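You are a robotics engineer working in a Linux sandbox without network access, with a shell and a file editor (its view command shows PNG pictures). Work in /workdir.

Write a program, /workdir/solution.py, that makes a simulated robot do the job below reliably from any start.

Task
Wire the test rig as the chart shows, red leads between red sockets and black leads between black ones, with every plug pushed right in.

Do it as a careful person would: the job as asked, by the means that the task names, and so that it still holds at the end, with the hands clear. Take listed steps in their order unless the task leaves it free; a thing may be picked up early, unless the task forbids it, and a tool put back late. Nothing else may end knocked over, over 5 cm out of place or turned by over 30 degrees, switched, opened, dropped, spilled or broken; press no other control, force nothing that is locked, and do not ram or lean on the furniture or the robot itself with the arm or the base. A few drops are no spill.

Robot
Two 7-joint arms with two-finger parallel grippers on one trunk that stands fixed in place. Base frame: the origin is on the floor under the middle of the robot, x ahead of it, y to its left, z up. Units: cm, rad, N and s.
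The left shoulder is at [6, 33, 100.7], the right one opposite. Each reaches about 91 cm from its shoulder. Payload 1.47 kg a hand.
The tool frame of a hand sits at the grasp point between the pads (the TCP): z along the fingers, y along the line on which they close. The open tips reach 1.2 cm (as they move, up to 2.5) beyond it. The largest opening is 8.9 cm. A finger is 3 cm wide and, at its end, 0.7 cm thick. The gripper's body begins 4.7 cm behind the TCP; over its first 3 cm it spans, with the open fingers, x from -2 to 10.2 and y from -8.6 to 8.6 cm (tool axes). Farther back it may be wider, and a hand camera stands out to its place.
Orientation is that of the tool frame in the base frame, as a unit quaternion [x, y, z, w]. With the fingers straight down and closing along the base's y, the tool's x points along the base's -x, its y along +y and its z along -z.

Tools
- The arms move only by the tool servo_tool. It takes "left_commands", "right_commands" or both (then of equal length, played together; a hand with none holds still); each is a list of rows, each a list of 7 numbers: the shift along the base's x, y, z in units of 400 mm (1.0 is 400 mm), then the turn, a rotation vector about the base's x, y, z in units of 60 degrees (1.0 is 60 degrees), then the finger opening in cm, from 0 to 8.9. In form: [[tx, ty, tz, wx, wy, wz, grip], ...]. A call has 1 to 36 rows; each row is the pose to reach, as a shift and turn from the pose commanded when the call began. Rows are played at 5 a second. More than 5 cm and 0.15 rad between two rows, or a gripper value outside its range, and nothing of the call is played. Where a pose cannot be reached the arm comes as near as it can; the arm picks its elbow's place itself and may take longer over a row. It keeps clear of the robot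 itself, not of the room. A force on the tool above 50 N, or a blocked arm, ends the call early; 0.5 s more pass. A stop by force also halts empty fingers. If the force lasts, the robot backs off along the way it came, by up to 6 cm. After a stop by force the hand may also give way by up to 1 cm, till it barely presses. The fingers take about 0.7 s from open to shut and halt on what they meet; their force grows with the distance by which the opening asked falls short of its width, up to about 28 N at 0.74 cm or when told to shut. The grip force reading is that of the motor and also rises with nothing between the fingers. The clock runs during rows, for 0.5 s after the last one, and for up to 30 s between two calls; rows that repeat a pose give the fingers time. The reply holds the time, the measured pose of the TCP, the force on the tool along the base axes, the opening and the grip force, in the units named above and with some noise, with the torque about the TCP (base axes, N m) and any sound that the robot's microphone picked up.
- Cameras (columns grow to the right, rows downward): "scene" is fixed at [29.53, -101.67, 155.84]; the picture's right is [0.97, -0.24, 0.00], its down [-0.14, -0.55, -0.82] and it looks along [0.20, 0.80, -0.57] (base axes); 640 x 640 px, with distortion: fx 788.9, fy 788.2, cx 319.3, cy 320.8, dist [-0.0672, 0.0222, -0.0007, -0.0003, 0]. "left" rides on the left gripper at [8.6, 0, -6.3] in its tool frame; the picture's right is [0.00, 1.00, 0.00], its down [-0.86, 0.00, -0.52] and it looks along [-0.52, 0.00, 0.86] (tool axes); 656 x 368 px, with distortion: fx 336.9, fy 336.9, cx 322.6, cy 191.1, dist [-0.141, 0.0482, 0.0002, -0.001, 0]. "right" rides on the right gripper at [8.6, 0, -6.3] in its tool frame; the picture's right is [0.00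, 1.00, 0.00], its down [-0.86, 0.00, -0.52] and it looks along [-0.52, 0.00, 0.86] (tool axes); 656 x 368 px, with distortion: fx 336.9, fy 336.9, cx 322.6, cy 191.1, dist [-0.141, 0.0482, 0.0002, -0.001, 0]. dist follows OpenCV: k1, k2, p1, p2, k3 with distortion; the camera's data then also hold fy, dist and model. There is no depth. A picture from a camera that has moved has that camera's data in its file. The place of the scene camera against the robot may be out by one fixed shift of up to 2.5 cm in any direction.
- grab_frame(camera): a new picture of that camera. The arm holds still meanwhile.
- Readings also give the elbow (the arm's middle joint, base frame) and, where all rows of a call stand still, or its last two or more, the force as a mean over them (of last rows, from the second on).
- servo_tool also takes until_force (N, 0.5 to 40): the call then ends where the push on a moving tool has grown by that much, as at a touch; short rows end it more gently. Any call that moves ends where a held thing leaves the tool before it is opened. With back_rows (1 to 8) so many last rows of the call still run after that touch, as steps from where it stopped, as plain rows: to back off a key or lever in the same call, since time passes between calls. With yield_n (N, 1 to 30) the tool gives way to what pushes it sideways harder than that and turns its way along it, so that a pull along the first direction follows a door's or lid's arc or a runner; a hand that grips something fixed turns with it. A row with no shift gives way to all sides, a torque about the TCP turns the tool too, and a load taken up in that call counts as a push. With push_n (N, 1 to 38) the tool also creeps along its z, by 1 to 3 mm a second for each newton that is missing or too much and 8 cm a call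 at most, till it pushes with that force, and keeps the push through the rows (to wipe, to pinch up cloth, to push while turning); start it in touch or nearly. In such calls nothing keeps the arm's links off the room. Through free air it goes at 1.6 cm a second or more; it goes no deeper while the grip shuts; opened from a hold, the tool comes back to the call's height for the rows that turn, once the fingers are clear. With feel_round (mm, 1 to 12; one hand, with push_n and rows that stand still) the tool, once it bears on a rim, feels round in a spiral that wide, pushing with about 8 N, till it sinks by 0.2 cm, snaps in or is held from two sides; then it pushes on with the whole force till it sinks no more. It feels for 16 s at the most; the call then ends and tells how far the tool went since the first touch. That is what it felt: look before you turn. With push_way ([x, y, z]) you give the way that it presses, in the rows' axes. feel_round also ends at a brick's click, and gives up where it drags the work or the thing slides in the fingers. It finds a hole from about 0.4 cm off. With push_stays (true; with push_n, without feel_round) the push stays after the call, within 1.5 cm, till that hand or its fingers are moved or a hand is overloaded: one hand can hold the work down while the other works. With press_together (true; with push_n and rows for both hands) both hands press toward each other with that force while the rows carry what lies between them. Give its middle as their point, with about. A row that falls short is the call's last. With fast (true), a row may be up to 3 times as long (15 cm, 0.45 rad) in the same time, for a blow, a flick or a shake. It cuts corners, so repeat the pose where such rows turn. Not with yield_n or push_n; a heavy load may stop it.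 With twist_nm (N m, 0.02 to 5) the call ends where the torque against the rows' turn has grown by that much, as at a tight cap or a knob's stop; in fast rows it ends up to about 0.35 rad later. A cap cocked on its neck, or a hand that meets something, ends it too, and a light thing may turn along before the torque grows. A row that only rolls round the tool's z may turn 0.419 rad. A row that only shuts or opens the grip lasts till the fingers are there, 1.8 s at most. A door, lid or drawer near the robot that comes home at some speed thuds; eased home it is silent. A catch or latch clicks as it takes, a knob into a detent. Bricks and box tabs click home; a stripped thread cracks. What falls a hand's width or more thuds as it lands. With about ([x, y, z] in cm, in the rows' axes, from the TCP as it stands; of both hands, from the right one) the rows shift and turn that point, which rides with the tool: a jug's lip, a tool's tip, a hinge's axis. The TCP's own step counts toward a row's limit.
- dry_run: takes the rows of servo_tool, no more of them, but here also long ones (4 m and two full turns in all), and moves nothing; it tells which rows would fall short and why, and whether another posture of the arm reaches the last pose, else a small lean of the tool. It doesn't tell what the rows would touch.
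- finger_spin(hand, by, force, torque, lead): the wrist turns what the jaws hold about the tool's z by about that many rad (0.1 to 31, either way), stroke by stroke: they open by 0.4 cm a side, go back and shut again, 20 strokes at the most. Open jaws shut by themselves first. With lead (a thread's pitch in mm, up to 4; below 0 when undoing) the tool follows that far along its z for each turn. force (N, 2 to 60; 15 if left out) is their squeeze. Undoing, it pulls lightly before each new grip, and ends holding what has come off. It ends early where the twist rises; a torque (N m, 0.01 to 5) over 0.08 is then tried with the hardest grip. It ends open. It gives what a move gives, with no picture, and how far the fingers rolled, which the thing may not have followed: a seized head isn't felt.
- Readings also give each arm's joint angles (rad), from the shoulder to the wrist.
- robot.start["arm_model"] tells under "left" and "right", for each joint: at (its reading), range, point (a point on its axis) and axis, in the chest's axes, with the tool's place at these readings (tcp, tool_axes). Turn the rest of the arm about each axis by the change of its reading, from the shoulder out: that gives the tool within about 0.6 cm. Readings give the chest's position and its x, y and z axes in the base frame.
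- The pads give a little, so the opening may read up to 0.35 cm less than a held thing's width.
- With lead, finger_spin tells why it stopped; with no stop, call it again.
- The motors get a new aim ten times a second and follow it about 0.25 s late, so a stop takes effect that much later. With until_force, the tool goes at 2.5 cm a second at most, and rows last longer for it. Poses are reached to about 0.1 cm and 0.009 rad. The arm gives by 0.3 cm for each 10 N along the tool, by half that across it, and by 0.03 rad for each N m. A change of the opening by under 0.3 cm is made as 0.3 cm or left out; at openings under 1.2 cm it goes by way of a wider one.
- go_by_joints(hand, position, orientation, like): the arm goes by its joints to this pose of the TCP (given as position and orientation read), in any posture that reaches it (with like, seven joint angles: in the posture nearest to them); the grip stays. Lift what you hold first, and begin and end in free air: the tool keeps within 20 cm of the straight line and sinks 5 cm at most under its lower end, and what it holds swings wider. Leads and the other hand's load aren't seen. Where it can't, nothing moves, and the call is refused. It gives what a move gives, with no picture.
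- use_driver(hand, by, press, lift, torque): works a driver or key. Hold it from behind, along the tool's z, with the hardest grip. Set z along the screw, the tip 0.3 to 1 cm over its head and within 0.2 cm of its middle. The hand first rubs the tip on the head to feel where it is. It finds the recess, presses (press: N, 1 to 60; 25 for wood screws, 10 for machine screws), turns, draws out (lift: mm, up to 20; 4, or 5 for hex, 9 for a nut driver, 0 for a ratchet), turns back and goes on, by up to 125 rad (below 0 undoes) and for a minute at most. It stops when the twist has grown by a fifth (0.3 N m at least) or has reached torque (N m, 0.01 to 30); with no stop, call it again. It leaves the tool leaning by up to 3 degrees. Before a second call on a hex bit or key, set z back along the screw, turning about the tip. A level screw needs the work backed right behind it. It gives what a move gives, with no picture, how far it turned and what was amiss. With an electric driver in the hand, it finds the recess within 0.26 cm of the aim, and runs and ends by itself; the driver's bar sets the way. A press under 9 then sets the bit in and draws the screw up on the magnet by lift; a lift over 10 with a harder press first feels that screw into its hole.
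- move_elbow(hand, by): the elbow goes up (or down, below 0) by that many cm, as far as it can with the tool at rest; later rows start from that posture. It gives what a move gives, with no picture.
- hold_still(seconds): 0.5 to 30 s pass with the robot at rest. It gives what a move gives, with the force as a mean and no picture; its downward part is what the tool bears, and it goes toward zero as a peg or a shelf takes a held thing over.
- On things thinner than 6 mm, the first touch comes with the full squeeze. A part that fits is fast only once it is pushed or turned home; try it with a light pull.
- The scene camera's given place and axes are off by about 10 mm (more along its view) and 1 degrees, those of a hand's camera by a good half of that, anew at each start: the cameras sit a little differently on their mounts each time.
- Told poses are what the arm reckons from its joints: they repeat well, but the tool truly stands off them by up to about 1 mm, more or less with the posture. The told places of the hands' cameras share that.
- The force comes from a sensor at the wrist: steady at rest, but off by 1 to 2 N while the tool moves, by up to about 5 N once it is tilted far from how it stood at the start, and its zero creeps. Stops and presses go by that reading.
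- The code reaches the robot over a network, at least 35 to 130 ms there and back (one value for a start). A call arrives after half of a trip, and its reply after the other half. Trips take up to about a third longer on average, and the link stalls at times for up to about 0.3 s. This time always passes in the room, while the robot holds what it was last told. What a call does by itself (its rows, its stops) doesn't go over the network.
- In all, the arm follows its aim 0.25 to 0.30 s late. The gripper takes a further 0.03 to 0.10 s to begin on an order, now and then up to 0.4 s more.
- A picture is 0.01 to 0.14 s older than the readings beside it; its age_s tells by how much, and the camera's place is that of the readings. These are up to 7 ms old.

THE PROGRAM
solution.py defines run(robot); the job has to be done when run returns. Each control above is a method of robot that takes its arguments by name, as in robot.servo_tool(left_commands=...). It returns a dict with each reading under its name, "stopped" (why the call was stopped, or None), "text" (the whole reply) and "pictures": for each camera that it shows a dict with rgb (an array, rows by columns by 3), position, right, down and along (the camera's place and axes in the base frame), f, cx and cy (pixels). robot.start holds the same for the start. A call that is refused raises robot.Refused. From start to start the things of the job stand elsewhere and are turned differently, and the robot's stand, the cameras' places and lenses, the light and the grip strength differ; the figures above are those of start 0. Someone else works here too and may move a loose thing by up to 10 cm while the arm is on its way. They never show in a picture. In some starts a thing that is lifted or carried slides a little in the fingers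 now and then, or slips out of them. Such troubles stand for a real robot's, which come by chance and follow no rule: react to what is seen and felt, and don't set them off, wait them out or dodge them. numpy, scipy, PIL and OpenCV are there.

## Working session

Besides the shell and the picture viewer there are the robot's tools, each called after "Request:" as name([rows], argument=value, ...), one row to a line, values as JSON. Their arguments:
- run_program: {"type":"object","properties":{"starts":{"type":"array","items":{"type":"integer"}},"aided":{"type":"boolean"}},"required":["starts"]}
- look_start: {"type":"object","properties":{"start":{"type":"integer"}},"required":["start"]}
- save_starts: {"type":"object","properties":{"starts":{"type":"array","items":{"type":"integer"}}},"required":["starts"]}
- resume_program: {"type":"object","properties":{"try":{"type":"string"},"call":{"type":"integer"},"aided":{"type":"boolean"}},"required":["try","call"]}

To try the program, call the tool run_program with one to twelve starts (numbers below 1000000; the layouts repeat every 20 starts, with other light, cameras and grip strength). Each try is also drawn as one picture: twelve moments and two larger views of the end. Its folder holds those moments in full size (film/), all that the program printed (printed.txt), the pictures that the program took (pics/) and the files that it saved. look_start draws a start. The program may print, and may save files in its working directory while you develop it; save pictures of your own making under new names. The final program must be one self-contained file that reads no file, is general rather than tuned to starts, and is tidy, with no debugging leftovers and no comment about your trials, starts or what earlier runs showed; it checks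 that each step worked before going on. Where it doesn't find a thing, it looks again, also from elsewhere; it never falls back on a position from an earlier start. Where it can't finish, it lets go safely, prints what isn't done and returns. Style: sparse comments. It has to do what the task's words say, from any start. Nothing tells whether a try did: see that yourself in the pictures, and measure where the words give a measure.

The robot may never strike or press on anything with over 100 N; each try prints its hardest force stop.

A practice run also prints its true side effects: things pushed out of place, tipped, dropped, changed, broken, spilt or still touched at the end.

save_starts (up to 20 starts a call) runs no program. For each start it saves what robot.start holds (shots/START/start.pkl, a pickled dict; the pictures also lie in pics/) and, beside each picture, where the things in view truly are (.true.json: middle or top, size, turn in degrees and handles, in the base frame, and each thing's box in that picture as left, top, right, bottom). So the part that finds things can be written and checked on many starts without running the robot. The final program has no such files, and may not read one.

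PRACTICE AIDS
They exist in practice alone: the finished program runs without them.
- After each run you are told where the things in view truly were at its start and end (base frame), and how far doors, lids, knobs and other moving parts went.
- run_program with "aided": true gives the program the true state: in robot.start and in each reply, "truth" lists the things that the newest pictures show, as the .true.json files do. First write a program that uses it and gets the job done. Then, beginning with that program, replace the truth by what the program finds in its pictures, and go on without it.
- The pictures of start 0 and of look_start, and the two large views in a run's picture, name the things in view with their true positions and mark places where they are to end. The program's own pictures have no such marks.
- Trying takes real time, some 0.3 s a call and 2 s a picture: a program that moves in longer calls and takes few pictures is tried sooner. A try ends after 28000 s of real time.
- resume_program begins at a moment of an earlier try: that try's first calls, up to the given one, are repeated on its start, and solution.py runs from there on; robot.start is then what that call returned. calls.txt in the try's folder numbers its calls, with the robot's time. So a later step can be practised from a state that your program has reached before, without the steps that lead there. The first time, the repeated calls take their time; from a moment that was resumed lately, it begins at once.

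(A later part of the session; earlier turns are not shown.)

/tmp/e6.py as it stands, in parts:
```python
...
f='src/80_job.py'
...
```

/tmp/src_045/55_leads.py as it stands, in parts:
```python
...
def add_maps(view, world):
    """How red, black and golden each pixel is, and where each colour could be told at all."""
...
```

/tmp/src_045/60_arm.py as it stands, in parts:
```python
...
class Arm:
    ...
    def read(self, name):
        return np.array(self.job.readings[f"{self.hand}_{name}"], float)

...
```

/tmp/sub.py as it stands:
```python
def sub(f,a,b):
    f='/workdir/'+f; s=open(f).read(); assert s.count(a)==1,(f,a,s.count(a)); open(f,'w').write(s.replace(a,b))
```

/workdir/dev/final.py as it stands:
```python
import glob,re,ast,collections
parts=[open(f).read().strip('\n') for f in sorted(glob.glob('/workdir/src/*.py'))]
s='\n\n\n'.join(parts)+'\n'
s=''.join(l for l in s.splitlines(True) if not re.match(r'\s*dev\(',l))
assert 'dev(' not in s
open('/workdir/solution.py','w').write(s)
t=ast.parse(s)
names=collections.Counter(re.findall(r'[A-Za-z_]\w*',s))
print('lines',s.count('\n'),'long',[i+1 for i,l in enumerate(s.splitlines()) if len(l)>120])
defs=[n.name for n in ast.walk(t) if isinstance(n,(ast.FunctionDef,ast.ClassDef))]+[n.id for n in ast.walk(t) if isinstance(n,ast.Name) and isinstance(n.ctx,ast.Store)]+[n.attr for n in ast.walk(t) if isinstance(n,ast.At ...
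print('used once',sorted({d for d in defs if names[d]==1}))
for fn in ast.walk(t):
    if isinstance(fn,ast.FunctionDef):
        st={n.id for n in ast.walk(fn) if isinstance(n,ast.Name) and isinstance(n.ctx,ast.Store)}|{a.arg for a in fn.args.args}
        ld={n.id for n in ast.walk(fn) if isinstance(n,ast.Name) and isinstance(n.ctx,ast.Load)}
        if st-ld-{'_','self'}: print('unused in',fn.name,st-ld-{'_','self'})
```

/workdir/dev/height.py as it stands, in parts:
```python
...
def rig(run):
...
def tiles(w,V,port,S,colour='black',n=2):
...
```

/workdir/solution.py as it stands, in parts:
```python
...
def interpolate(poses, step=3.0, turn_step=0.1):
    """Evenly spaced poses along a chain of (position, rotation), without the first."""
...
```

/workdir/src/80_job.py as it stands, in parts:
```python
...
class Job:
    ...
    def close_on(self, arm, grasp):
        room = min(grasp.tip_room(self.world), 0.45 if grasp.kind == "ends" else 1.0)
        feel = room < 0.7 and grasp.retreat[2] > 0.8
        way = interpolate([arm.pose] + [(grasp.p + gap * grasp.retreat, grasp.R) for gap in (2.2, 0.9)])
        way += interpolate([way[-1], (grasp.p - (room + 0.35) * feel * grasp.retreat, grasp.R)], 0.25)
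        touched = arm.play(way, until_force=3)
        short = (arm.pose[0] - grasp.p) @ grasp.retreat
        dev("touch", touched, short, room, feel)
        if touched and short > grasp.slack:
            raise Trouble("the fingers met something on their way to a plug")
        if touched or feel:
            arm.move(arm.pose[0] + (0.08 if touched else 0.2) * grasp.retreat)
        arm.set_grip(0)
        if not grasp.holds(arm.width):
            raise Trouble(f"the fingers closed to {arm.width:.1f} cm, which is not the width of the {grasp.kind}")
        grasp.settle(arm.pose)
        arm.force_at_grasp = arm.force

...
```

View /workdir/v/d.png

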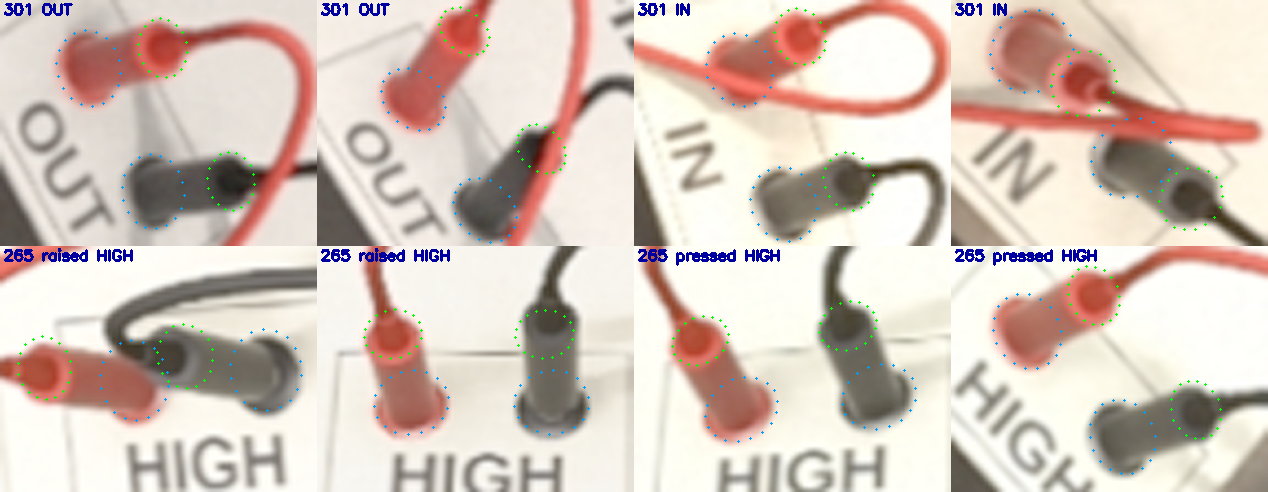

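View /workdir/v/a.png

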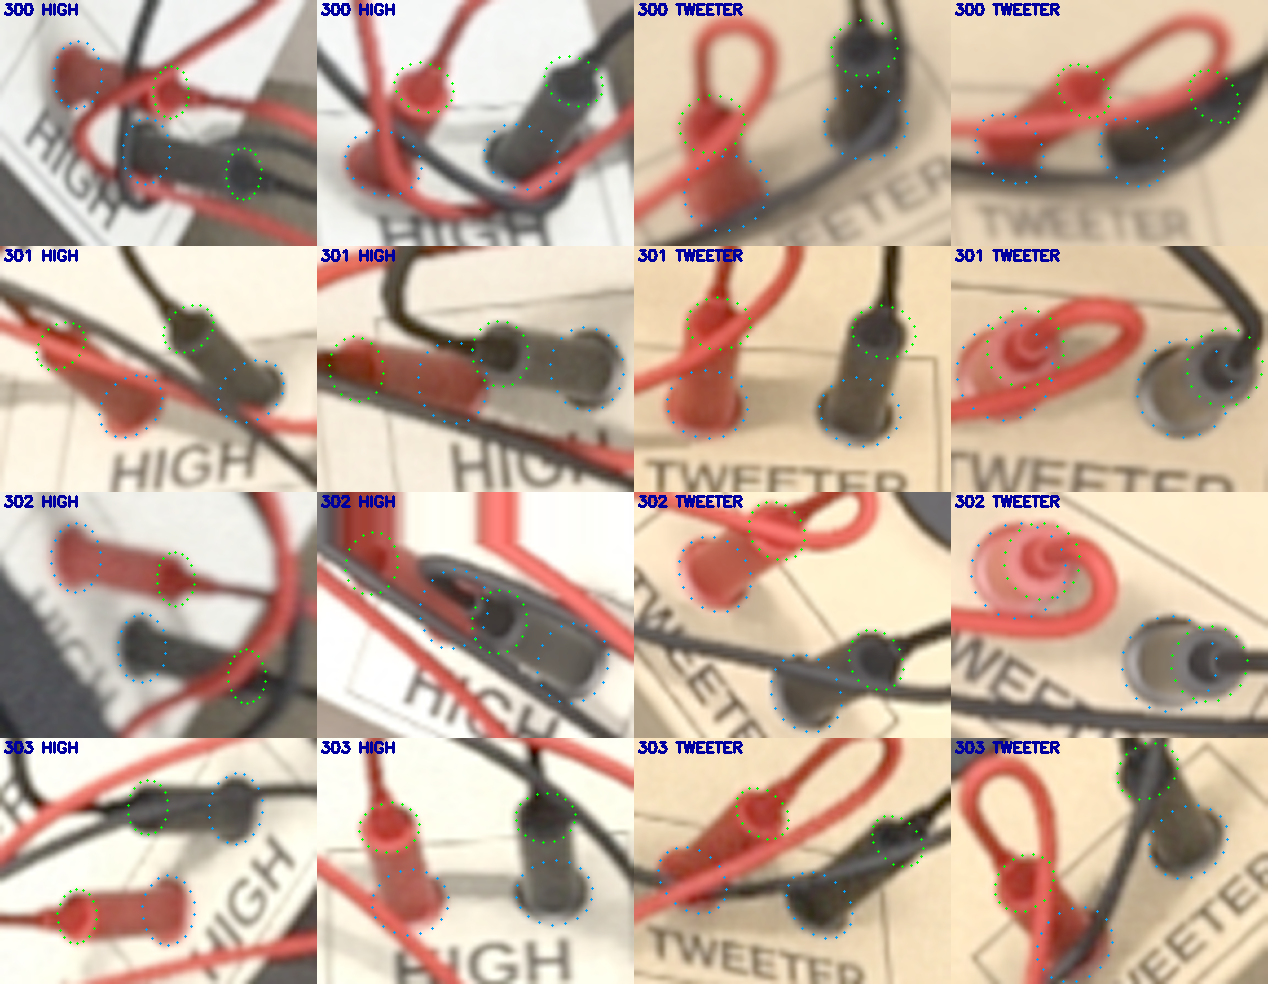

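View /workdir/v/b.png

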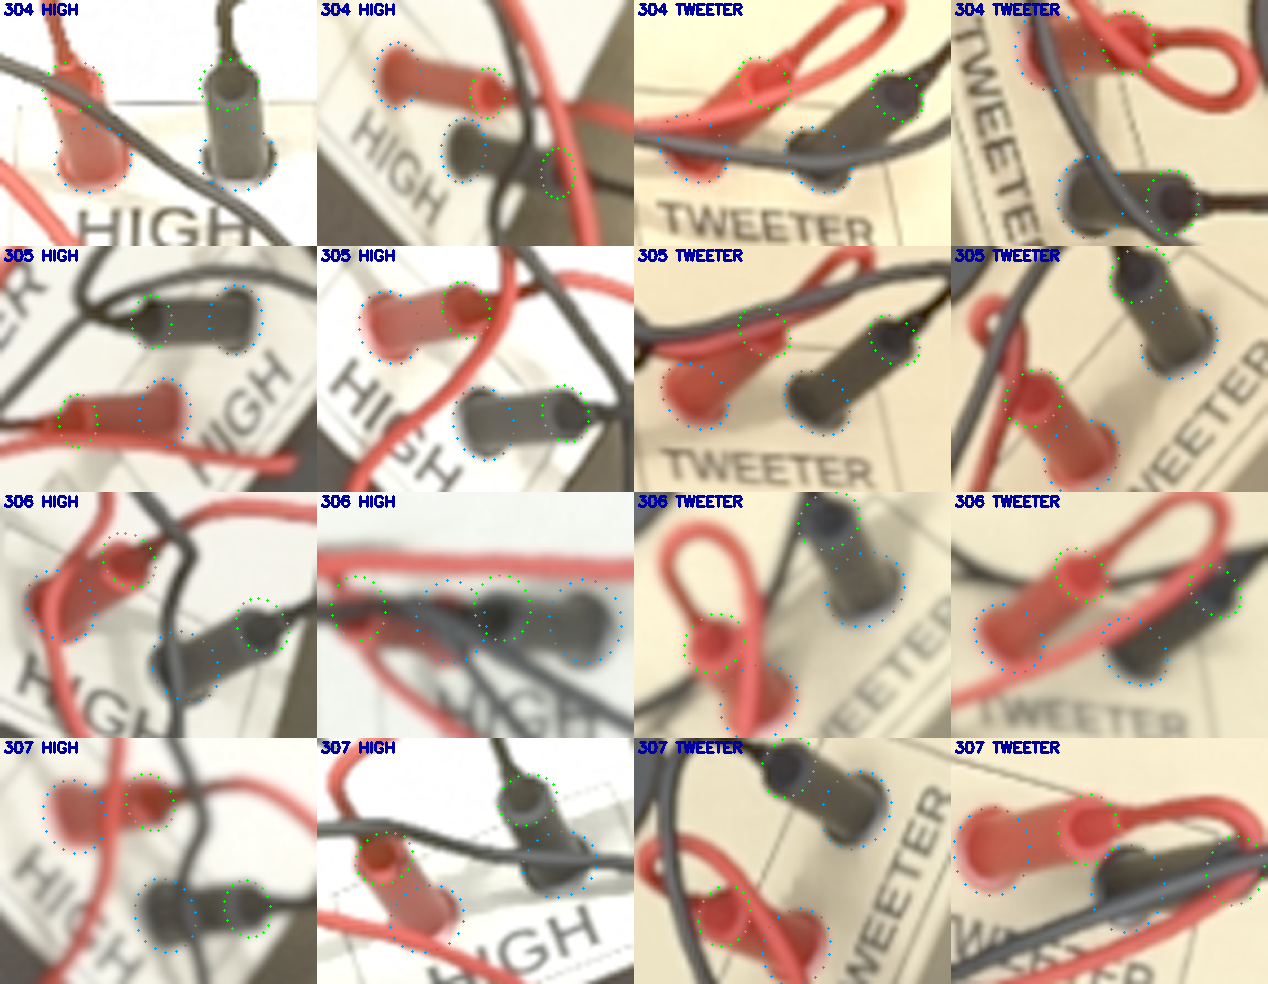

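View /workdir/v/c.png

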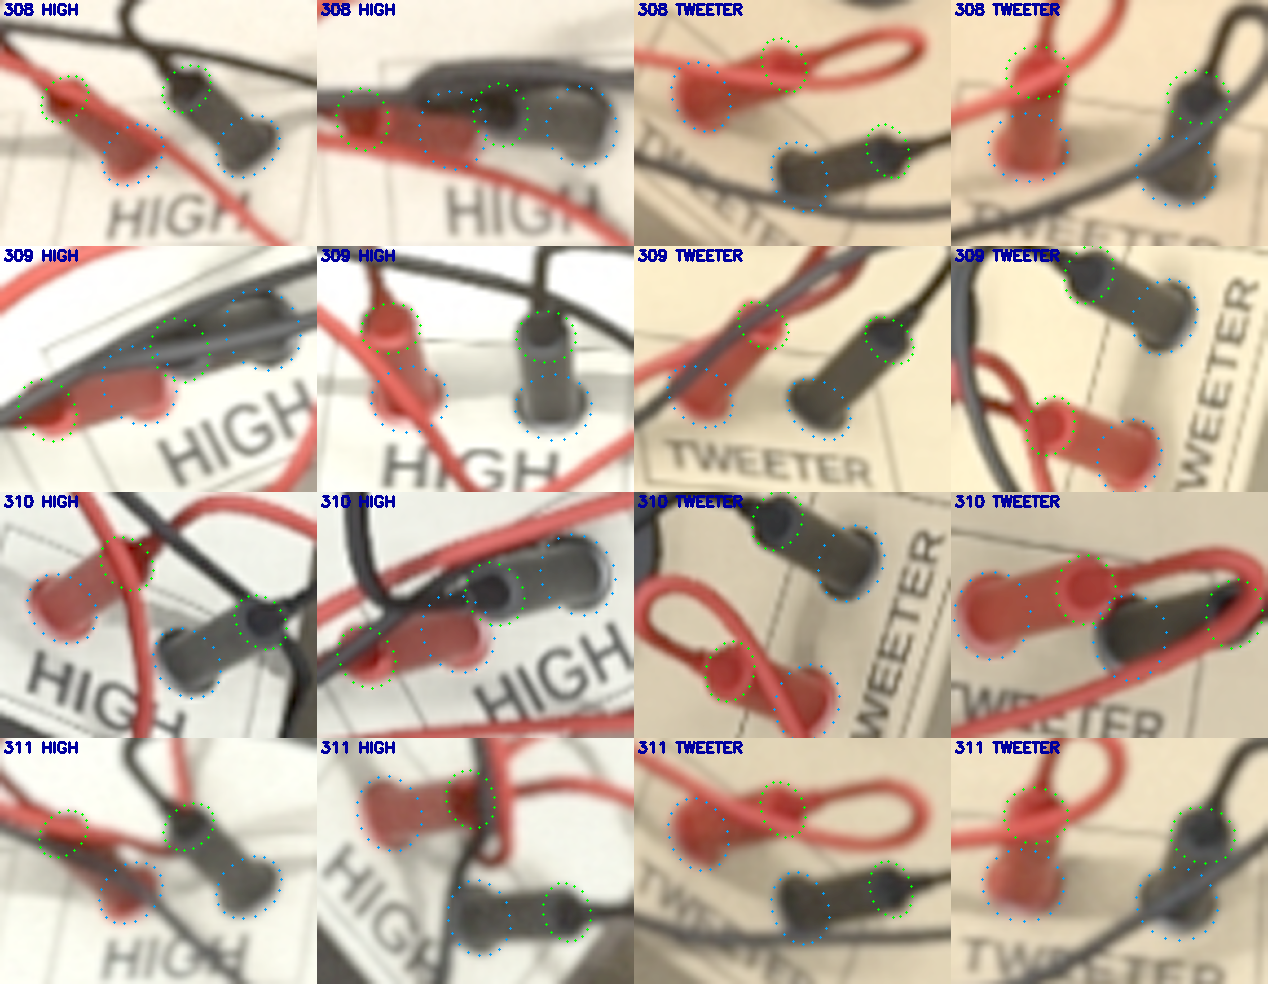

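Request:
run_program(starts=[312,313,314,315,316,317,318,319,320,321])

```text
start 312: the program ran to its end; ended at 1846 s after 861 calls; force stops 0; side effects: none; picture: runs/046_start312/film.png
truly, at the start (base frame, cm): red test lead middle [29.4, 24.3, 74.3]; red banana plug middle [29.7, 37.1, 74.6], turned -7.0 degrees; red banana plug middle [33.5, 36.0, 74.6], turned 167.0 degrees; black test lead middle [35.1, 26.6, 74.4]; black banana plug middle [39.2, 38.0, 74.6], turned 154.0 degrees; black banana plug middle [41.6, 37.6, 74.6], turned 154.0 degrees; red test lead middle [38.8, -1.6, 74.3]; red banana plug middle [38.0, 11.0, 74.6], turned 140.0 degrees; red banana plug middle [42.2, 10.6, 74.6], turned 173.0 degrees; black test lead middle [30.4, 1.9, 74.3]; black banana plug middle [28.8, 14.4, 74.6], turned 176.0 degrees; black banana plug middle [33.1, 14.2, 74.6], turned 176.0 degrees; red test lead middle [33.3, -33.7, 74.3]; red banana plug middle [29.4, -21.7, 74.6], turned 14.0 degrees; red banana plug middle [33.6, -21.1, 74.6], turned 6.0 degrees; black test lead middle [40.6, -27.8, 74.3]
truly, at the end (base frame, cm): red test lead middle [49.7, 28.1, 82.1]; red banana plug middle [52.8, 30.0, 81.3], turned 165.0 degrees; red banana plug middle [48.6, 18.1, 80.8], turned 22.0 degrees; black test lead middle [49.1, 24.5, 82.0]; black banana plug middle [52.8, 26.6, 81.3], turned 126.0 degrees; black banana plug middle [48.6, 14.7, 80.8], turned 12.0 degrees; red test lead middle [46.5, -4.1, 83.7]; red banana plug middle [51.7, -13.6, 82.8], turned -21.0 degrees; red banana plug middle [48.5, 9.1, 80.8], turned 61.0 degrees; black test lead middle [48.8, -8.9, 82.0]; black banana plug middle [48.5, 5.7,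 80.8], turned 46.0 degrees; black banana plug middle [51.7, -17.0, 82.8], turned -12.0 degrees; red test lead middle [48.7, -15.4, 83.2]; red banana plug middle [48.4, 0.1, 80.8], turned 52.0 degrees; red banana plug middle [51.7, -27.1, 82.8], turned -27.0 degrees; black test lead middle [48.8, -19.5, 84.1]
HIGH-TWEETER, black: the other end of a black lead was not found
HIGH-TWEETER, black: the other end of a black lead was not found
HIGH-TWEETER, black: the other end of a black lead was not found
OUT-IN, red: the arm has no way from a plug to its socket
OUT-IN, red: the arm found no way to a plug
OUT-IN, black: the arm found no way to a plug
OUT-IN, black: the arm has no way from a plug to its socket
OUT-IN, black: the arm has no way from a plug to its socket

start 313: the program ran to its end; ended at 1738 s after 816 calls; force stops 0; side effects: none; picture: runs/046_start313/film.png
truly, at the start (base frame, cm): red test lead middle [23.9, 27.3, 74.3]; red banana plug middle [24.7, 39.9, 74.6], turned 130.0 degrees; red banana plug middle [28.8, 38.9, 74.6], turned 165.0 degrees; black test lead middle [31.1, 18.0, 74.3]; black banana plug middle [31.4, 30.7, 74.6], turned 167.0 degrees; black banana plug middle [35.5, 29.9, 74.6], turned 168.0 degrees; red test lead middle [39.1, -0.6, 74.3]; red banana plug middle [33.6, 10.7, 74.6], turned 158.0 degrees; red banana plug middle [37.6, 11.9, 74.6], turned -165.0 degrees; black test lead middle [23.0, -12.6, 74.3]; black banana plug middle [23.8, 0.0, 74.6], turned -10.0 degrees; black banana plug middle [27.9, -0.9, 74.6], turned 166.0 degrees; red test lead middle [25.1, -35.4, 74.4]; red banana plug middle [23.9, -22.8, 74.6], turned -5.0 degrees; red banana plug middle [27.9, -23.3, 74.6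], turned -2.0 degrees; black test lead middle [30.9, -31.6, 74.4]
truly, at the end (base frame, cm): red test lead middle [45.7, 20.8, 81.6]; red banana plug middle [43.8, 31.1, 81.3], turned 96.0 degrees; red banana plug middle [47.9, 18.5, 80.8], turned 9.0 degrees; black test lead middle [46.0, 22.5, 81.7]; black banana plug middle [47.8, 15.1, 80.8], turned 16.0 degrees; black banana plug middle [43.6, 27.7, 81.3], turned -87.0 degrees; red test lead middle [46.3, -3.9, 84.3]; red banana plug middle [47.5, 9.5, 80.8], turned 60.0 degrees; red banana plug middle [45.0, -14.5, 82.8], turned -32.0 degrees; black test lead middle [43.8, -8.1, 82.0]; black banana plug middle [47.4, 6.1, 80.8], turned 99.0 degrees; black banana plug middle [44.9, -17.9, 82.8], turned 18.0 degrees; red test lead middle [46.2, -14.7, 84.9]; red banana plug middle [47.2, 0.5, 80.8], turned 96.0 degrees; red banana plug middle [44.8, -28.0, 82.8], turned 0.0 degrees; black test lead middle [44.3, -17.9, 86.0]

start 314: the program ran to its end; ended at 1465 s after 740 calls; force stops 0; side effects: none; picture: runs/046_start314/film.png
truly, at the start (base frame, cm): red test lead middle [42.5, 33.8, 74.3]; red banana plug middle [40.3, 46.2, 74.6], turned 56.0 degrees; red banana plug middle [44.5, 46.2, 74.6], turned 179.0 degrees; black test lead middle [50.1, 29.9, 74.4]; black banana plug middle [48.6, 41.0, 74.6], turned 169.0 degrees; black banana plug middle [52.7, 40.3, 74.6], turned -10.0 degrees; red test lead middle [52.5, 1.7, 74.4]; red banana plug middle [50.2, 14.9, 74.6], turned 1.0 degrees; red banana plug middle [56.0, 13.2, 74.6], turned -178.0 degrees; black test lead middle [55.6, 10.8, 74.3]; black banana plug middle [50.3, 22.1, 74.6], turned -172.0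 degrees; black banana plug middle [54.4, 23.6, 74.6], turned -164.0 degrees; red test lead middle [43.0, -25.9, 74.3]; red banana plug middle [40.3, -13.5, 74.6], turned 146.0 degrees; red banana plug middle [44.5, -13.3, 74.6], turned -179.0 degrees; black test lead middle [57.1, -25.2, 74.3]
truly, at the end (base frame, cm): red test lead middle [60.8, 30.6, 81.2]; red banana plug middle [59.2, 40.3, 81.4], turned 98.0 degrees; red banana plug middle [65.1, 27.2, 80.8], turned 15.0 degrees; black test lead middle [61.5, 30.7, 82.1]; black banana plug middle [65.1, 23.8, 80.8], turned 51.0 degrees; black banana plug middle [59.1, 36.9, 81.3], turned 23.0 degrees; red test lead middle [62.5, 5.6, 82.7]; red banana plug middle [65.0, 18.2, 80.8], turned 89.0 degrees; red banana plug middle [63.2, -4.5, 82.8], turned -29.0 degrees; black test lead middle [62.7, 3.2, 82.6]; black banana plug middle [65.0, 14.8, 80.8], turned 85.0 degrees; black banana plug middle [63.4, -7.9, 82.8], turned 10.0 degrees; red test lead middle [65.3, -5.6, 85.1]; red banana plug middle [64.9, 9.2, 80.8], turned 64.0 degrees; red banana plug middle [64.0, -17.9, 82.8], turned -17.0 degrees; black test lead middle [61.8, -9.3, 83.9]
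OUT-IN, black: the arm has no way from a plug to its socket

start 315: the program ran to its end; ended at 2238 s after 1088 calls; force stops 0; side effects: none; picture: runs/046_start315/film.png
truly, at the start (base frame, cm): red test lead middle [36.5, 17.5, 74.3]; red banana plug middle [36.0, 29.5, 74.6], turned 167.0 degrees; red banana plug middle [40.1, 28.7, 74.6], turned -10.0 degrees; black test lead middle [46.7, 26.6, 74.3]; black banana plug middle [43.3, 38.8, 74.6], turned -176.0 degrees; black banana plug middle [47.5, 39.3, 74.6], turned -175.0 degrees; red test lead middle [50.9, 0.1, 74.3]; red banana plug middle [46.3, 11.8, 74.6], turned 155.0 degrees; red banana plug middle [50.4, 12.7, 74.6], turned -169.0 degrees; black test lead middle [34.7, -3.2, 74.3]; black banana plug middle [33.2, 9.4, 74.6], turned -1.0 degrees; black banana plug middle [37.4, 9.2, 74.6], turned 177.0 degrees; red test lead middle [33.9, -35.0, 74.3]; red banana plug middle [33.0, -22.4, 74.6], turned 137.0 degrees; red banana plug middle [37.2, -22.9, 74.6], turned 173.0 degrees; black test lead middle [43.1, -31.8, 74.3]
truly, at the end (base frame, cm): red test lead middle [59.5, 18.2, 82.8]; red banana plug middle [57.8, 16.3, 80.8], turned -14.0 degrees; red banana plug middle [59.7, 29.8, 81.3], turned -67.0 degrees; black test lead middle [56.8, 17.1, 81.4]; black banana plug middle [60.0, 26.4, 81.3], turned 64.0 degrees; black banana plug middle [57.8, 12.9, 81.0], turned 21.0 degrees; red test lead middle [55.7, -5.4, 82.1]; red banana plug middle [57.9, 7.3, 80.8], turned 51.0 degrees; red banana plug middle [53.7, -15.0, 82.8], turned -38.0 degrees; black test lead middle [57.4, -7.7, 83.2]; black banana plug middle [53.7, -18.4, 82.8], turned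 70.0 degrees; black banana plug middle [57.9, 3.9, 80.8], turned -21.0 degrees; red test lead middle [55.7, -16.4, 85.1]; red banana plug middle [58.0, -1.7, 80.8], turned 41.0 degrees; red banana plug middle [53.9, -28.5, 82.8], turned -56.0 degrees; black test lead middle [54.3, -20.9, 85.6]
OUT-IN, red: the arm has no way from a plug to its socket
OUT-IN, black: a plug is no longer where it was seen
OUT-IN, black: the arm has no way from a plug to its socket
OUT-IN, black: the arm has no way from a plug to its socket

start 316: the program ran to its end; ended at 3457 s after 1485 calls; force stops 1, the hardest at 99 N; side effects: none; picture: runs/046_start316/film.png
truly, at the start (base frame, cm): red test lead middle [47.6, 23.9, 74.3]; red banana plug middle [46.0, 36.4, 74.6], turned 84.0 degrees; red banana plug middle [50.2, 36.3, 74.6], turned 176.0 degrees; black test lead middle [55.3, 36.3, 74.3]; black banana plug middle [48.6, 47.0, 74.6], turned -158.0 degrees; black banana plug middle [52.5, 48.6, 74.6], turned -157.0 degrees; red test lead middle [50.8, 5.7, 74.3]; red banana plug middle [48.0, 18.5, 74.6], turned 178.0 degrees; red banana plug middle [52.4, 17.8, 74.6], turned -171.0 degrees; black test lead middle [50.4, -1.4, 74.4]; black banana plug middle [41.7, 7.9, 74.6], turned 35.0 degrees; black banana plug middle [45.4, 10.1, 74.7], turned 23.0 degrees; red test lead middle [36.0, -30.5, 74.0]; red banana plug middle [40.3, -18.6, 74.6], turned -30.0 degrees; red banana plug middle [43.9, -20.8, 74.6], turned -30.0 degrees; black test lead middle [52.9, -24.8, 74.3]
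truly, at the end (base frame, cm): red test lead middle [57.4, 24.6, 80.4]; red banana plug middle [60.9, 35.6, 81.5], turned 110.0 degrees; red banana plug middle [61.2, 22.2, 80.8], turned 29.0 degrees; black test lead middle [59.8, 23.4, 83.7]; black banana plug middle [61.1, 32.2, 81.3], turned 148.0 degrees; black banana plug middle [61.2, 18.8, 80.8], turned 115.0 degrees; red test lead middle [58.6, 3.5, 80.8]; red banana plug middle [54.8, 22.1, 75.3], turned -164.0 degrees; red banana plug middle [59.9, -10.8, 82.8], turned 1.0 degrees; black test lead middle [58.7, -4.8, 82.2]; black banana plug middle [61.2, 9.8, 80.8], turned 63.0 degrees; black banana plug middle [60.0, -14.2, 82.8], turned -22.0 degrees; red test lead middle [60.0, -11.3, 84.6]; red banana plug middle [61.2, 4.2, 80.8], turned 49.0 degrees; red banana plug middle [60.0, -24.3, 82.8], turned -17.0 degrees; black test lead middle [58.9, -13.4, 89.6]

LOW-WOOFER, red: the fingers closed to 0.0 cm, which is not the width of the barrel
LOW-WOOFER, red: the fingers closed to 0.0 cm, which is not the width of the barrel
LOW-WOOFER, red: the fingers closed to 0.3 cm, which is not the width of the barrel
LOW-WOOFER, red: the fingers closed to 0.0 cm, which is not the width of the cord
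LOW-WOOFER, red: the other end of a red lead was not found
LOW-WOOFER, red: the fingers closed to 0.2 cm, which is not the width of the barrel
LOW-WOOFER, red: the fingers closed to 0.0 cm, which is not the width of the ends
LOW-WOOFER, red: the fingers met something on their way to a plug
LOW-WOOFER, red: the fingers met something on their way to a plug
LOW-WOOFER, red: the fingers met something on their way to a plug
LOW-WOOFER, red: the fingers closed to 0.5 cm, which is not the width of the barrel
LOW-WOOFER, red: the fingers closed to 0.3 cm, which is not the width of the barrel
LOW-WOOFER, red: a plug could not be carried to its socket (stopped in row 3 (right hand): the force on the tool changed by as much as was asked; the commanded pose now lies on the row's line, as far along as the tool got)
LOW-WOOFER, red: the fingers closed to 0.0 cm, which is not the width of the cord
LOW-WOOFER, red: the fingers closed to 0.6 cm, which is not the width of the barrel
LOW-WOOFER, red: a plug could not be carried to its socket (stopped in row 5 (left hand): the force on the tool changed by as much as was asked; the commanded pose now lies on the row's line, as far along as the tool got)
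LOW-WOOFER, red: a plug could not be carried to its socket (stopped in row 5 (right hand): the force on the tool changed by as much as was asked; the commanded pose now lies on the row's line, as far along as the tool got)
LOW-WOOFER, red: a plug could not be carried to its socket (stopped in row 7 (left hand): the force on the tool changed by as much as was asked; the commanded pose now lies on the row's line, as far along as the tool got)
LOW-WOOFER, red: a plug is no longer where it was seen
LOW-WOOFER, red: the fingers closed to 0.5 cm, which is not the width of the barrel
LOW-WOOFER, red: the fingers closed to 0.5 cm, which is not the width of the barrel
LOW-WOOFER, red: the fingers closed to 0.4 cm, which is not the width of the barrel
LOW-WOOFER, red: the fingers closed to 0.3 cm, which is not the width of the barrel
LOW-WOOFER, red: the fingers closed to 0.3 cm, which is not the width of the barrel
Not done: the red lead from LOW to WOOFER.

start 317: the program ran to its end; ended at 2038 s after 1014 calls; force stops 0; side effects: none; picture: runs/046_start317/film.png
truly, at the start (base frame, cm): red test lead middle [35.7, 20.0, 74.3]; red banana plug middle [34.6, 32.6, 74.6], turned 138.0 degrees; red banana plug middle [38.8, 32.3, 74.6], turned 174.0 degrees; black test lead middle [44.5, 27.6, 74.3]; black banana plug middle [43.3, 40.2, 74.6], turned 174.0 degrees; black banana plug middle [47.5, 39.9, 74.6], turned 175.0 degrees; red test lead middle [40.9, -11.7, 74.3]; red banana plug middle [42.9, 0.8, 74.6], turned 161.0 degrees; red banana plug middle [46.9, -0.6, 74.6], turned 160.0 degrees; black test lead middle [43.0, 3.0, 74.3]; black banana plug middle [45.7, 12.2, 74.6], turned -169.0 degrees; black banana plug middle [49.8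, 13.1, 74.6], turned -169.0 degrees; red test lead middle [38.5, -34.2, 74.3]; red banana plug middle [35.8, -21.9, 74.6], turned 126.0 degrees; red banana plug middle [40.0, -21.6, 74.6], turned -178.0 degrees; black test lead middle [43.3, -27.0, 74.3]
truly, at the end (base frame, cm): red test lead middle [54.9, 22.2, 80.7]; red banana plug middle [56.2, 17.2, 80.8], turned 39.0 degrees; red banana plug middle [58.6, 30.8, 81.3], turned -65.0 degrees; black test lead middle [55.2, 21.2, 81.3]; black banana plug middle [59.5, 27.5, 81.3], turned -100.0 degrees; black banana plug middle [56.2, 13.8, 80.8], turned 21.0 degrees; red test lead middle [54.1, -5.5, 84.7]; red banana plug middle [56.2, 8.2, 80.8], turned 49.0 degrees; red banana plug middle [54.5, -15.4, 82.9], turned -57.0 degrees; black test lead middle [55.2, -7.9, 84.8]; black banana plug middle [56.2, 4.8, 80.8], turned -21.0 degrees; black banana plug middle [55.0, -18.7, 82.8], turned -48.0 degrees; red test lead middle [55.4, -17.0, 84.1]; red banana plug middle [56.5, -28.7, 82.8], turned 15.0 degrees; red banana plug middle [56.2, -0.8, 80.8], turned -139.0 degrees; black test lead middle [56.4, -19.7, 84.9]
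HIGH-TWEETER, black: the fingers closed to 0.0 cm, which is not the width of the ends
HIGH-TWEETER, black: a plug could not be carried to its socket (stopped in row 5 (right hand): the held thing left the tool; the commanded pose is now the measured one)
HIGH-TWEETER, black: the other end of a black lead was not found
HIGH-TWEETER, black: the other end of a black lead was not found
HIGH-TWEETER, black: the other end of a black lead was not found
HIGH-TWEETER, black: a plug is no longer where it was seen
LOW-WOOFER, black: the other end of a black lead was not found
LOW-WOOFER, black: the other end of a black lead was not found
LOW-WOOFER, black: the fingers closed to 0.0 cm, which is not the width of the ends
The black plug in HIGH does not seem to be right in.

start 318: the program ran to its end; ended at 1584 s after 781 calls; force stops 0; side effects: none; picture: runs/046_start318/film.png
truly, at the start (base frame, cm): red test lead middle [33.4, 35.2, 74.3]; red banana plug middle [35.3, 47.7, 74.6], turned -17.0 degrees; red banana plug middle [39.3, 46.4, 74.6], turned 160.0 degrees; black test lead middle [43.4, 36.2, 74.3]; black banana plug middle [43.4, 48.8, 74.6], turned 169.0 degrees; black banana plug middle [47.6, 48.1, 74.6], turned 170.0 degrees; red test lead middle [46.7, 9.2, 74.3]; red banana plug middle [44.1, 21.5, 74.6], turned 145.0 degrees; red banana plug middle [48.3, 21.7, 74.6], turned -179.0 degrees; black test lead middle [32.0, 7.8, 74.2]; black banana plug middle [33.4, 20.4, 74.6], turned -17.0 degrees; black banana plug middle [37.5, 19.2, 74.6], turned -17.0 degrees; red test lead middle [39.1, -25.4, 74.4]; red banana plug middle [33.0, -14.3, 74.6], turned 15.0 degrees; red banana plug middle [37.2, -13.0, 74.6], turned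 19.0 degrees; black test lead middle [41.8, -23.7, 75.3]
truly, at the end (base frame, cm): red test lead middle [54.9, 31.4, 80.6]; red banana plug middle [57.5, 27.1, 80.8], turned -59.0 degrees; black test lead middle [63.8, 31.1, 85.2]; black banana plug middle [57.2, 23.7, 80.8], turned 56.0 degrees; red test lead middle [54.9, 4.7, 83.0]; red banana plug middle [56.7, 18.1, 80.8], turned -28.0 degrees; red banana plug middle [57.2, -5.4, 83.0], turned -1.0 degrees; black test lead middle [54.6, 0.2, 83.5]; black banana plug middle [56.3, 14.7, 80.8], turned 20.0 degrees; black banana plug middle [57.3, -8.8, 82.8], turned 37.0 degrees; red test lead middle [55.8, -6.4, 84.5]; red banana plug middle [55.8, 9.1, 80.8], turned -143.0 degrees; red banana plug middle [57.3, -18.9, 82.8], turned -31.0 degrees; black test lead middle [55.0, -9.5, 84.8]; black banana plug middle [57.4, -22.3, 82.8], turned 125.0 degrees; black banana plug middle [55.5, 5.8, 80.8], turned -135.0 degrees

start 319: the program ran to its end; ended at 1623 s after 757 calls; force stops 0; side effects: none; picture: runs/046_start319/film.png
truly, at the start (base frame, cm): red test lead middle [28.1, 17.3, 74.3]; red banana plug middle [24.2, 29.3, 74.6], turned 139.0 degrees; red banana plug middle [28.3, 30.0, 74.6], turned -173.0 degrees; black test lead middle [37.2, 28.6, 74.3]; black banana plug middle [38.2, 41.3, 74.6], turned 164.0 degrees; black banana plug middle [42.3, 40.2, 74.6], turned 165.0 degrees; red test lead middle [33.5, -3.9, 74.3]; red banana plug middle [31.5, 7.9, 74.6], turned 7.0 degrees; red banana plug middle [36.3, 9.0, 74.6], turned 168.0 degrees; black test lead middle [22.1, -9.2, 74.3]; black banana plug middle [23.2, 3.5, 74.6], turned -6.0 degrees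; black banana plug middle [25.6, 2.5, 74.6], turned -8.0 degrees; red test lead middle [29.2, -34.9, 74.3]; red banana plug middle [24.2, -23.3, 74.6], turned 158.0 degrees; red banana plug middle [28.3, -22.3, 74.6], turned -168.0 degrees; black test lead middle [38.4, -27.7, 74.3]
truly, at the end (base frame, cm): red test lead middle [46.4, 20.4, 81.2]; red banana plug middle [49.5, 30.4, 81.3], turned 93.0 degrees; red banana plug middle [46.7, 16.8, 80.8], turned 3.0 degrees; black test lead middle [45.5, 21.4, 81.2]; black banana plug middle [49.2, 27.0, 81.3], turned 43.0 degrees; black banana plug middle [46.9, 13.5, 80.8], turned 8.0 degrees; red test lead middle [45.8, -4.9, 82.4]; red banana plug middle [47.3, 7.9, 80.8], turned 101.0 degrees; red banana plug middle [48.5, -14.4, 82.8], turned -15.0 degrees; black test lead middle [46.6, -9.2, 83.6]; black banana plug middle [47.5, 4.5, 80.8], turned 100.0 degrees; black banana plug middle [48.6, -17.8, 82.8], turned -2.0 degrees; red test lead middle [49.5, -16.3, 84.7]; red banana plug middle [47.9, -1.1, 80.8], turned 57.0 degrees; red banana plug middle [48.9, -27.9, 82.8], turned -31.0 degrees; black test lead middle [52.2, -17.3, 90.2]
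LOW-WOOFER, red: the arm found no way to a plug
OUT-IN, black: the arm found no way to a plug

start 320: the program ran to its end; ended at 1588 s after 764 calls; force stops 0; side effects: none; picture: runs/046_start320/film.png
truly, at the start (base frame, cm): red test lead middle [47.8, 17.0, 74.3]; red banana plug middle [46.3, 27.7, 74.6], turned -155.0 degrees; red banana plug middle [50.0, 29.6, 74.6], turned 24.0 degrees; black test lead middle [63.4, 18.3, 74.3]; black banana plug middle [56.2, 28.8, 74.6], turned -157.0 degrees; black banana plug middle [60.0, 30.4, 74.6], turned 30.0 degrees; red test lead middle [55.7, 2.3, 74.4]; red banana plug middle [61.0, 14.7, 74.6], turned -32.0 degrees; red banana plug middle [65.8, 9.2, 74.9], turned -29.0 degrees; black test lead middle [54.8, -0.9, 74.5]; black banana plug middle [39.8, -3.1, 74.6], turned -81.0 degrees; black banana plug middle [49.9, 12.4, 74.6], turned 38.0 degrees; red test lead middle [46.6, -31.9, 74.3]; red banana plug middle [45.2, -19.3, 74.6], turned 140.0 degrees; red banana plug middle [49.4, -19.6, 74.6], turned 175.0 degrees; black test lead middle [56.3, -31.5, 74.3]
truly, at the end (base frame, cm): red test lead middle [67.9, 21.4, 81.8]; red banana plug middle [68.5, 31.1, 81.3], turned 71.0 degrees; red banana plug middle [70.6, 17.3, 80.8], turned 11.0 degrees; black test lead middle [67.5, 19.6, 81.2]; black banana plug middle [68.8, 27.8, 81.3], turned 56.0 degrees; black banana plug middle [70.7, 13.9, 80.8], turned 19.0 degrees; red test lead middle [69.0, -4.9, 84.6]; red banana plug middle [65.7, -15.7, 82.8], turned -4.0 degrees; red banana plug middle [71.0, 8.3, 80.8], turned -127.0 degrees; black test lead middle [66.4, -8.7, 82.7]; black banana plug middle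 [71.2, 4.9, 80.8], turned 115.0 degrees; black banana plug middle [65.8, -19.1, 82.8], turned 33.0 degrees; red test lead middle [68.9, -16.2, 84.9]; red banana plug middle [71.5, -0.7, 80.8], turned 57.0 degrees; red banana plug middle [66.2, -29.1, 82.8], turned -23.0 degrees; black test lead middle [67.7, -20.8, 84.1]
HIGH-TWEETER, black: the other end of a black lead was not found
HIGH-TWEETER, black: the other end of a black lead was not found
LOW-WOOFER, red: the fingers closed to 0.0 cm, which is not the width of the ends
The red plug in IN does not seem to be right in.

start 321: the program ran to its end; ended at 1652 s after 816 calls; force stops 0; side effects: none; picture: runs/046_start321/film.png
truly, at the start (base frame, cm): red test lead middle [38.6, 41.1, 74.3]; red banana plug middle [34.2, 52.9, 74.6], turned -174.0 degrees; red banana plug middle [38.3, 53.7, 74.6], turned -170.0 degrees; black test lead middle [42.7, 27.1, 74.3]; black banana plug middle [43.1, 39.8, 74.7], turned -85.0 degrees; black banana plug middle [47.4, 38.8, 74.6], turned 167.0 degrees; red test lead middle [45.7, -0.6, 74.3]; red banana plug middle [45.4, 10.8, 74.6], turned 174.0 degrees; red banana plug middle [49.6, 10.5, 74.6], turned 173.0 degrees; black test lead middle [30.2, 4.4, 73.8]; black banana plug middle [35.2, 16.1, 74.6], turned -34.0 degrees; black banana plug middle [38.7, 13.7, 74.6], turned -34.0 degrees; red test lead middle [36.6, -24.4, 74.3]; red banana plug middle [34.6, -11.9, 74.6], turned 142.0 degrees; red banana plug middle [38.8, -12.0, 74.6], turned 178.0 degrees; black test lead middle [46.5, -20.9, 74.3]
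truly, at the end (base frame, cm): red test lead middle [55.3, 31.3, 80.9]; red banana plug middle [58.4, 40.8, 81.3], turned 150.0 degrees; red banana plug middle [56.1, 27.2, 80.8], turned -45.0 degrees; black test lead middle [55.4, 28.5, 80.6]; black banana plug middle [59.4, 37.5, 81.3], turned 66.0 degrees; black banana plug middle [56.2, 23.8, 80.8], turned -49.0 degrees; red test lead middle [55.9, 3.2, 83.3]; red banana plug middle [56.4, 18.2, 80.8], turned 80.0 degrees; red banana plug middle [57.6, -5.5, 82.8], turned -30.0 degrees; black test lead middle [55.2, 0.5, 83.2]; black banana plug middle [56.5, 14.8, 80.8], turned 56.0 degrees; black banana plug middle [57.3, -8.9, 82.8], turned 33.0 degrees; red test lead middle [58.1, -6.3, 84.7]; red banana plug middle [56.7, 9.2, 80.8], turned 53.0 degrees; red banana plug middle [56.4, -19.0, 82.8], turned -16.0 degrees; black test lead middle [57.2, -9.7, 85.0]
The black plug in WOOFER does not seem to be right in.
```

```bash
cd /workdir; export OMP_NUM_THREADS=1 OPENBLAS_NUM_THREADS=1; awk '{$1="";$2="";$3="";print}' runs/046_start316/calls.txt | sort | uniq -c | sort -rn | head; head -12 runs/046_start316/printed.txt | cut -c1-160; ls runs/046_start316/pics | tail -2; ls runs/046_start316/film
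cat > /tmp/q.py <<'E'
__name__='x'
exec(open('/workdir/dev/height.py').read())
S,port,col=sys.argv[1:4]
w,fs,mk=rig('runs/046_start'+S); V=[mk(f) for f in fs[-12:]]
for v in V: add_maps(v,w)
cv2.imwrite(f'/tmp/q{S}.png',np.hstack(tiles(w,V,port,S,col,4))[:,:,::-1])
E
python /tmp/q.py 315 IN black & python /tmp/q.py 318 WOOFER red; wait; python - <<'E'
import cv2,numpy as np,glob
a=np.vstack([cv2.imread(f'/tmp/q{s}.png') for s in (315,318)])
F=sorted(glob.glob('/workdir/runs/046_start316/pics/*.png'),key=lambda f:int(f.split('/')[-1].split('_')[0]))
b=np.hstack([cv2.resize(cv2.imread(f),(634,356)) for f in (F[-3],F[-2])])
cv2.imwrite('/workdir/v/a.png',np.vstack([a,b]))
E
```

```text
    899    servo_tool
    284    grab_frame
    261    go_by_joints
     41    dry_run
OUT-IN, black: a plug could not be carried to its socket (stopped in row 2 (left hand): the force on the tool changed by as much as was asked; the commanded pos
LOW-WOOFER, red: a plug could not be carried to its socket (stopped in row 4 (left hand): the force on the tool changed by as much as was asked; the commanded p
LOW-WOOFER, red: the fingers closed to 0.0 cm, which is not the width of the barrel
LOW-WOOFER, red: the fingers closed to 0.0 cm, which is not the width of the barrel
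LOW-WOOFER, red: the fingers closed to 0.3 cm, which is not the width of the barrel
LOW-WOOFER, red: the fingers closed to 0.0 cm, which is not the width of the cord
LOW-WOOFER, red: the other end of a red lead was not found
LOW-WOOFER, red: the fingers closed to 0.2 cm, which is not the width of the barrel
LOW-WOOFER, red: the fingers closed to 0.0 cm, which is not the width of the ends
LOW-WOOFER, red: the fingers met something on their way to a plug
LOW-WOOFER, red: the fingers met something on their way to a plug
LOW-WOOFER, red: the fingers met something on their way to a plug
989_left.json
989_left.png
00_0s.png
01_78s.png
02_141s.png
03_310s.png
04_478s.png
05_747s.png
06_1068s.png
07_1331s.png
08_1669s.png
09_2301s.png
10_2838s.png
11_3457s.png
```

View /workdir/v/a.png

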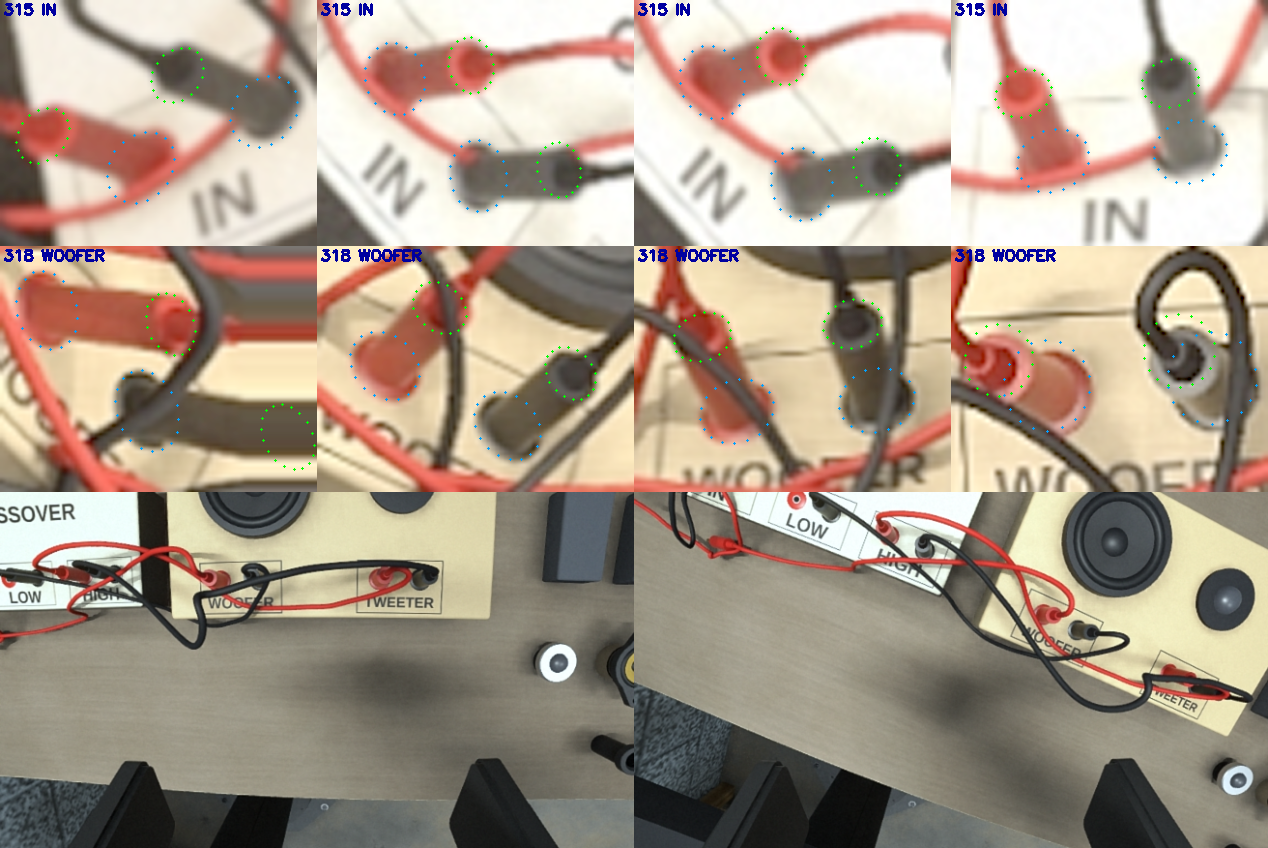

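View /workdir/runs/046_start316/film.png

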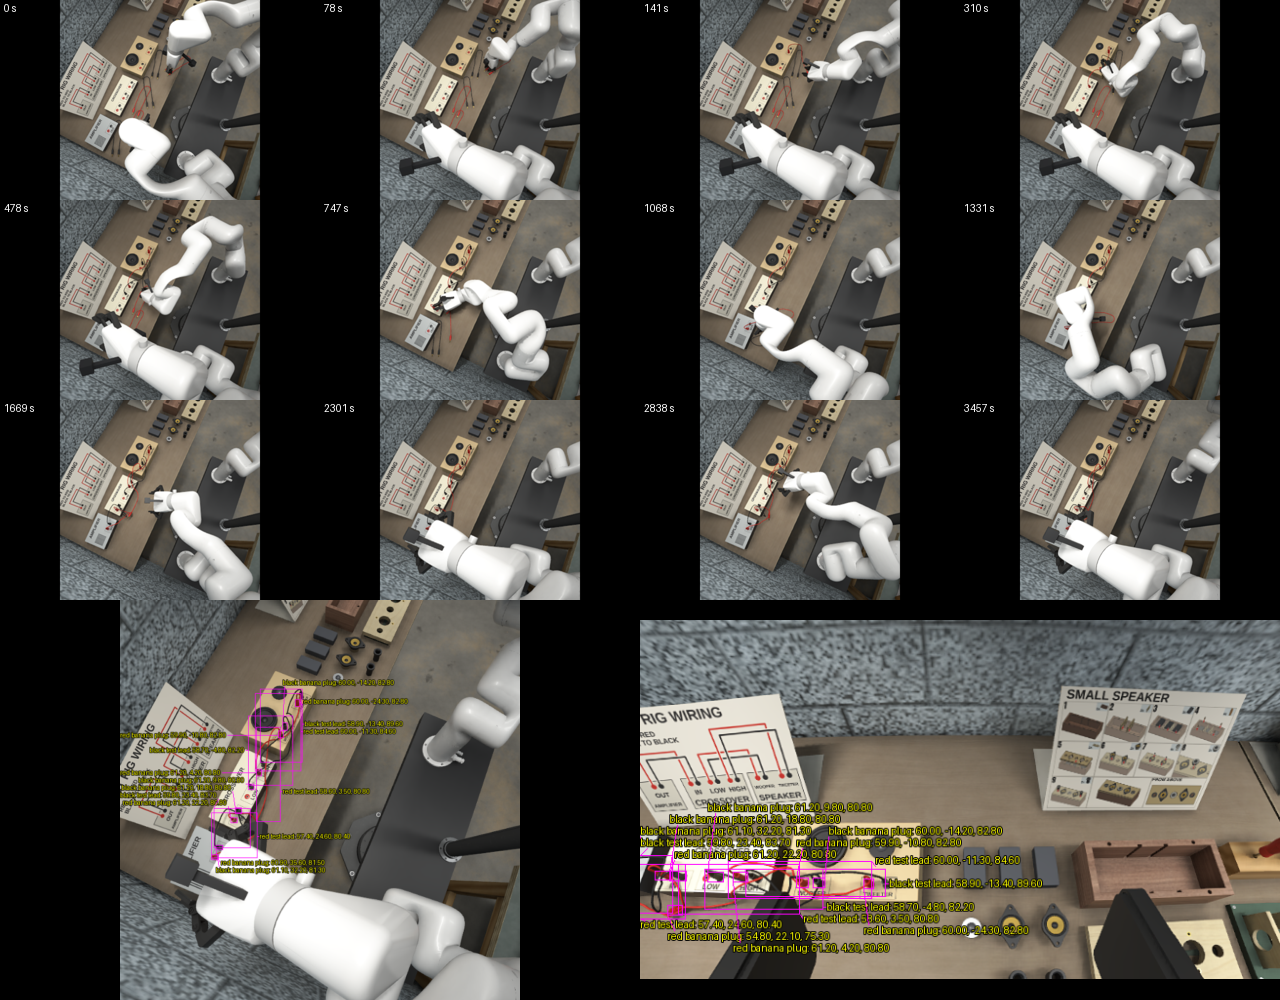

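```bash
cd /workdir; python - <<'E'
exec(open('/tmp/sub.py').read())
sub('src/80_job.py','''        way = interpolate([arm.pose] + [(grasp.p + gap * grasp.retreat, grasp.R) for gap in (2.2, 0.9)])
''','''        way = interpolate([arm.pose, (grasp.p + 2.6 * grasp.retreat, grasp.R)])
''')
E
python dev/final.py && python -m py_compile solution.py && diff /tmp/final_045.py solution.py; sed -n '/^def interpolate/,/^$/p' solution.py; cp solution.py /tmp/final_047.py
```

```text
lines 2338 long []
used once ['run']
1884c1884
<         way = interpolate([arm.pose] + [(grasp.p + gap * grasp.retreat, grasp.R) for gap in (2.2, 0.9)])
---
>         way = interpolate([arm.pose, (grasp.p + 2.6 * grasp.retreat, grasp.R)])
def interpolate(poses, step=3.0, turn_step=0.1):
    """Evenly spaced poses along a chain of (position, rotation), without the first."""
    out = []
    for (p0, R0), (p1, R1) in zip(poses[:-1], poses[1:]):
        w = turn_between(R0, R1)
        n = int(max(1, np.ceil(norm(p1 - p0) / step), np.ceil(norm(w) / turn_step)))
        f = np.arange(1, n + 1)[:, None] / n
        out += zip(p0 + f * (p1 - p0), turn(f * w) @ R0)
    return out
```

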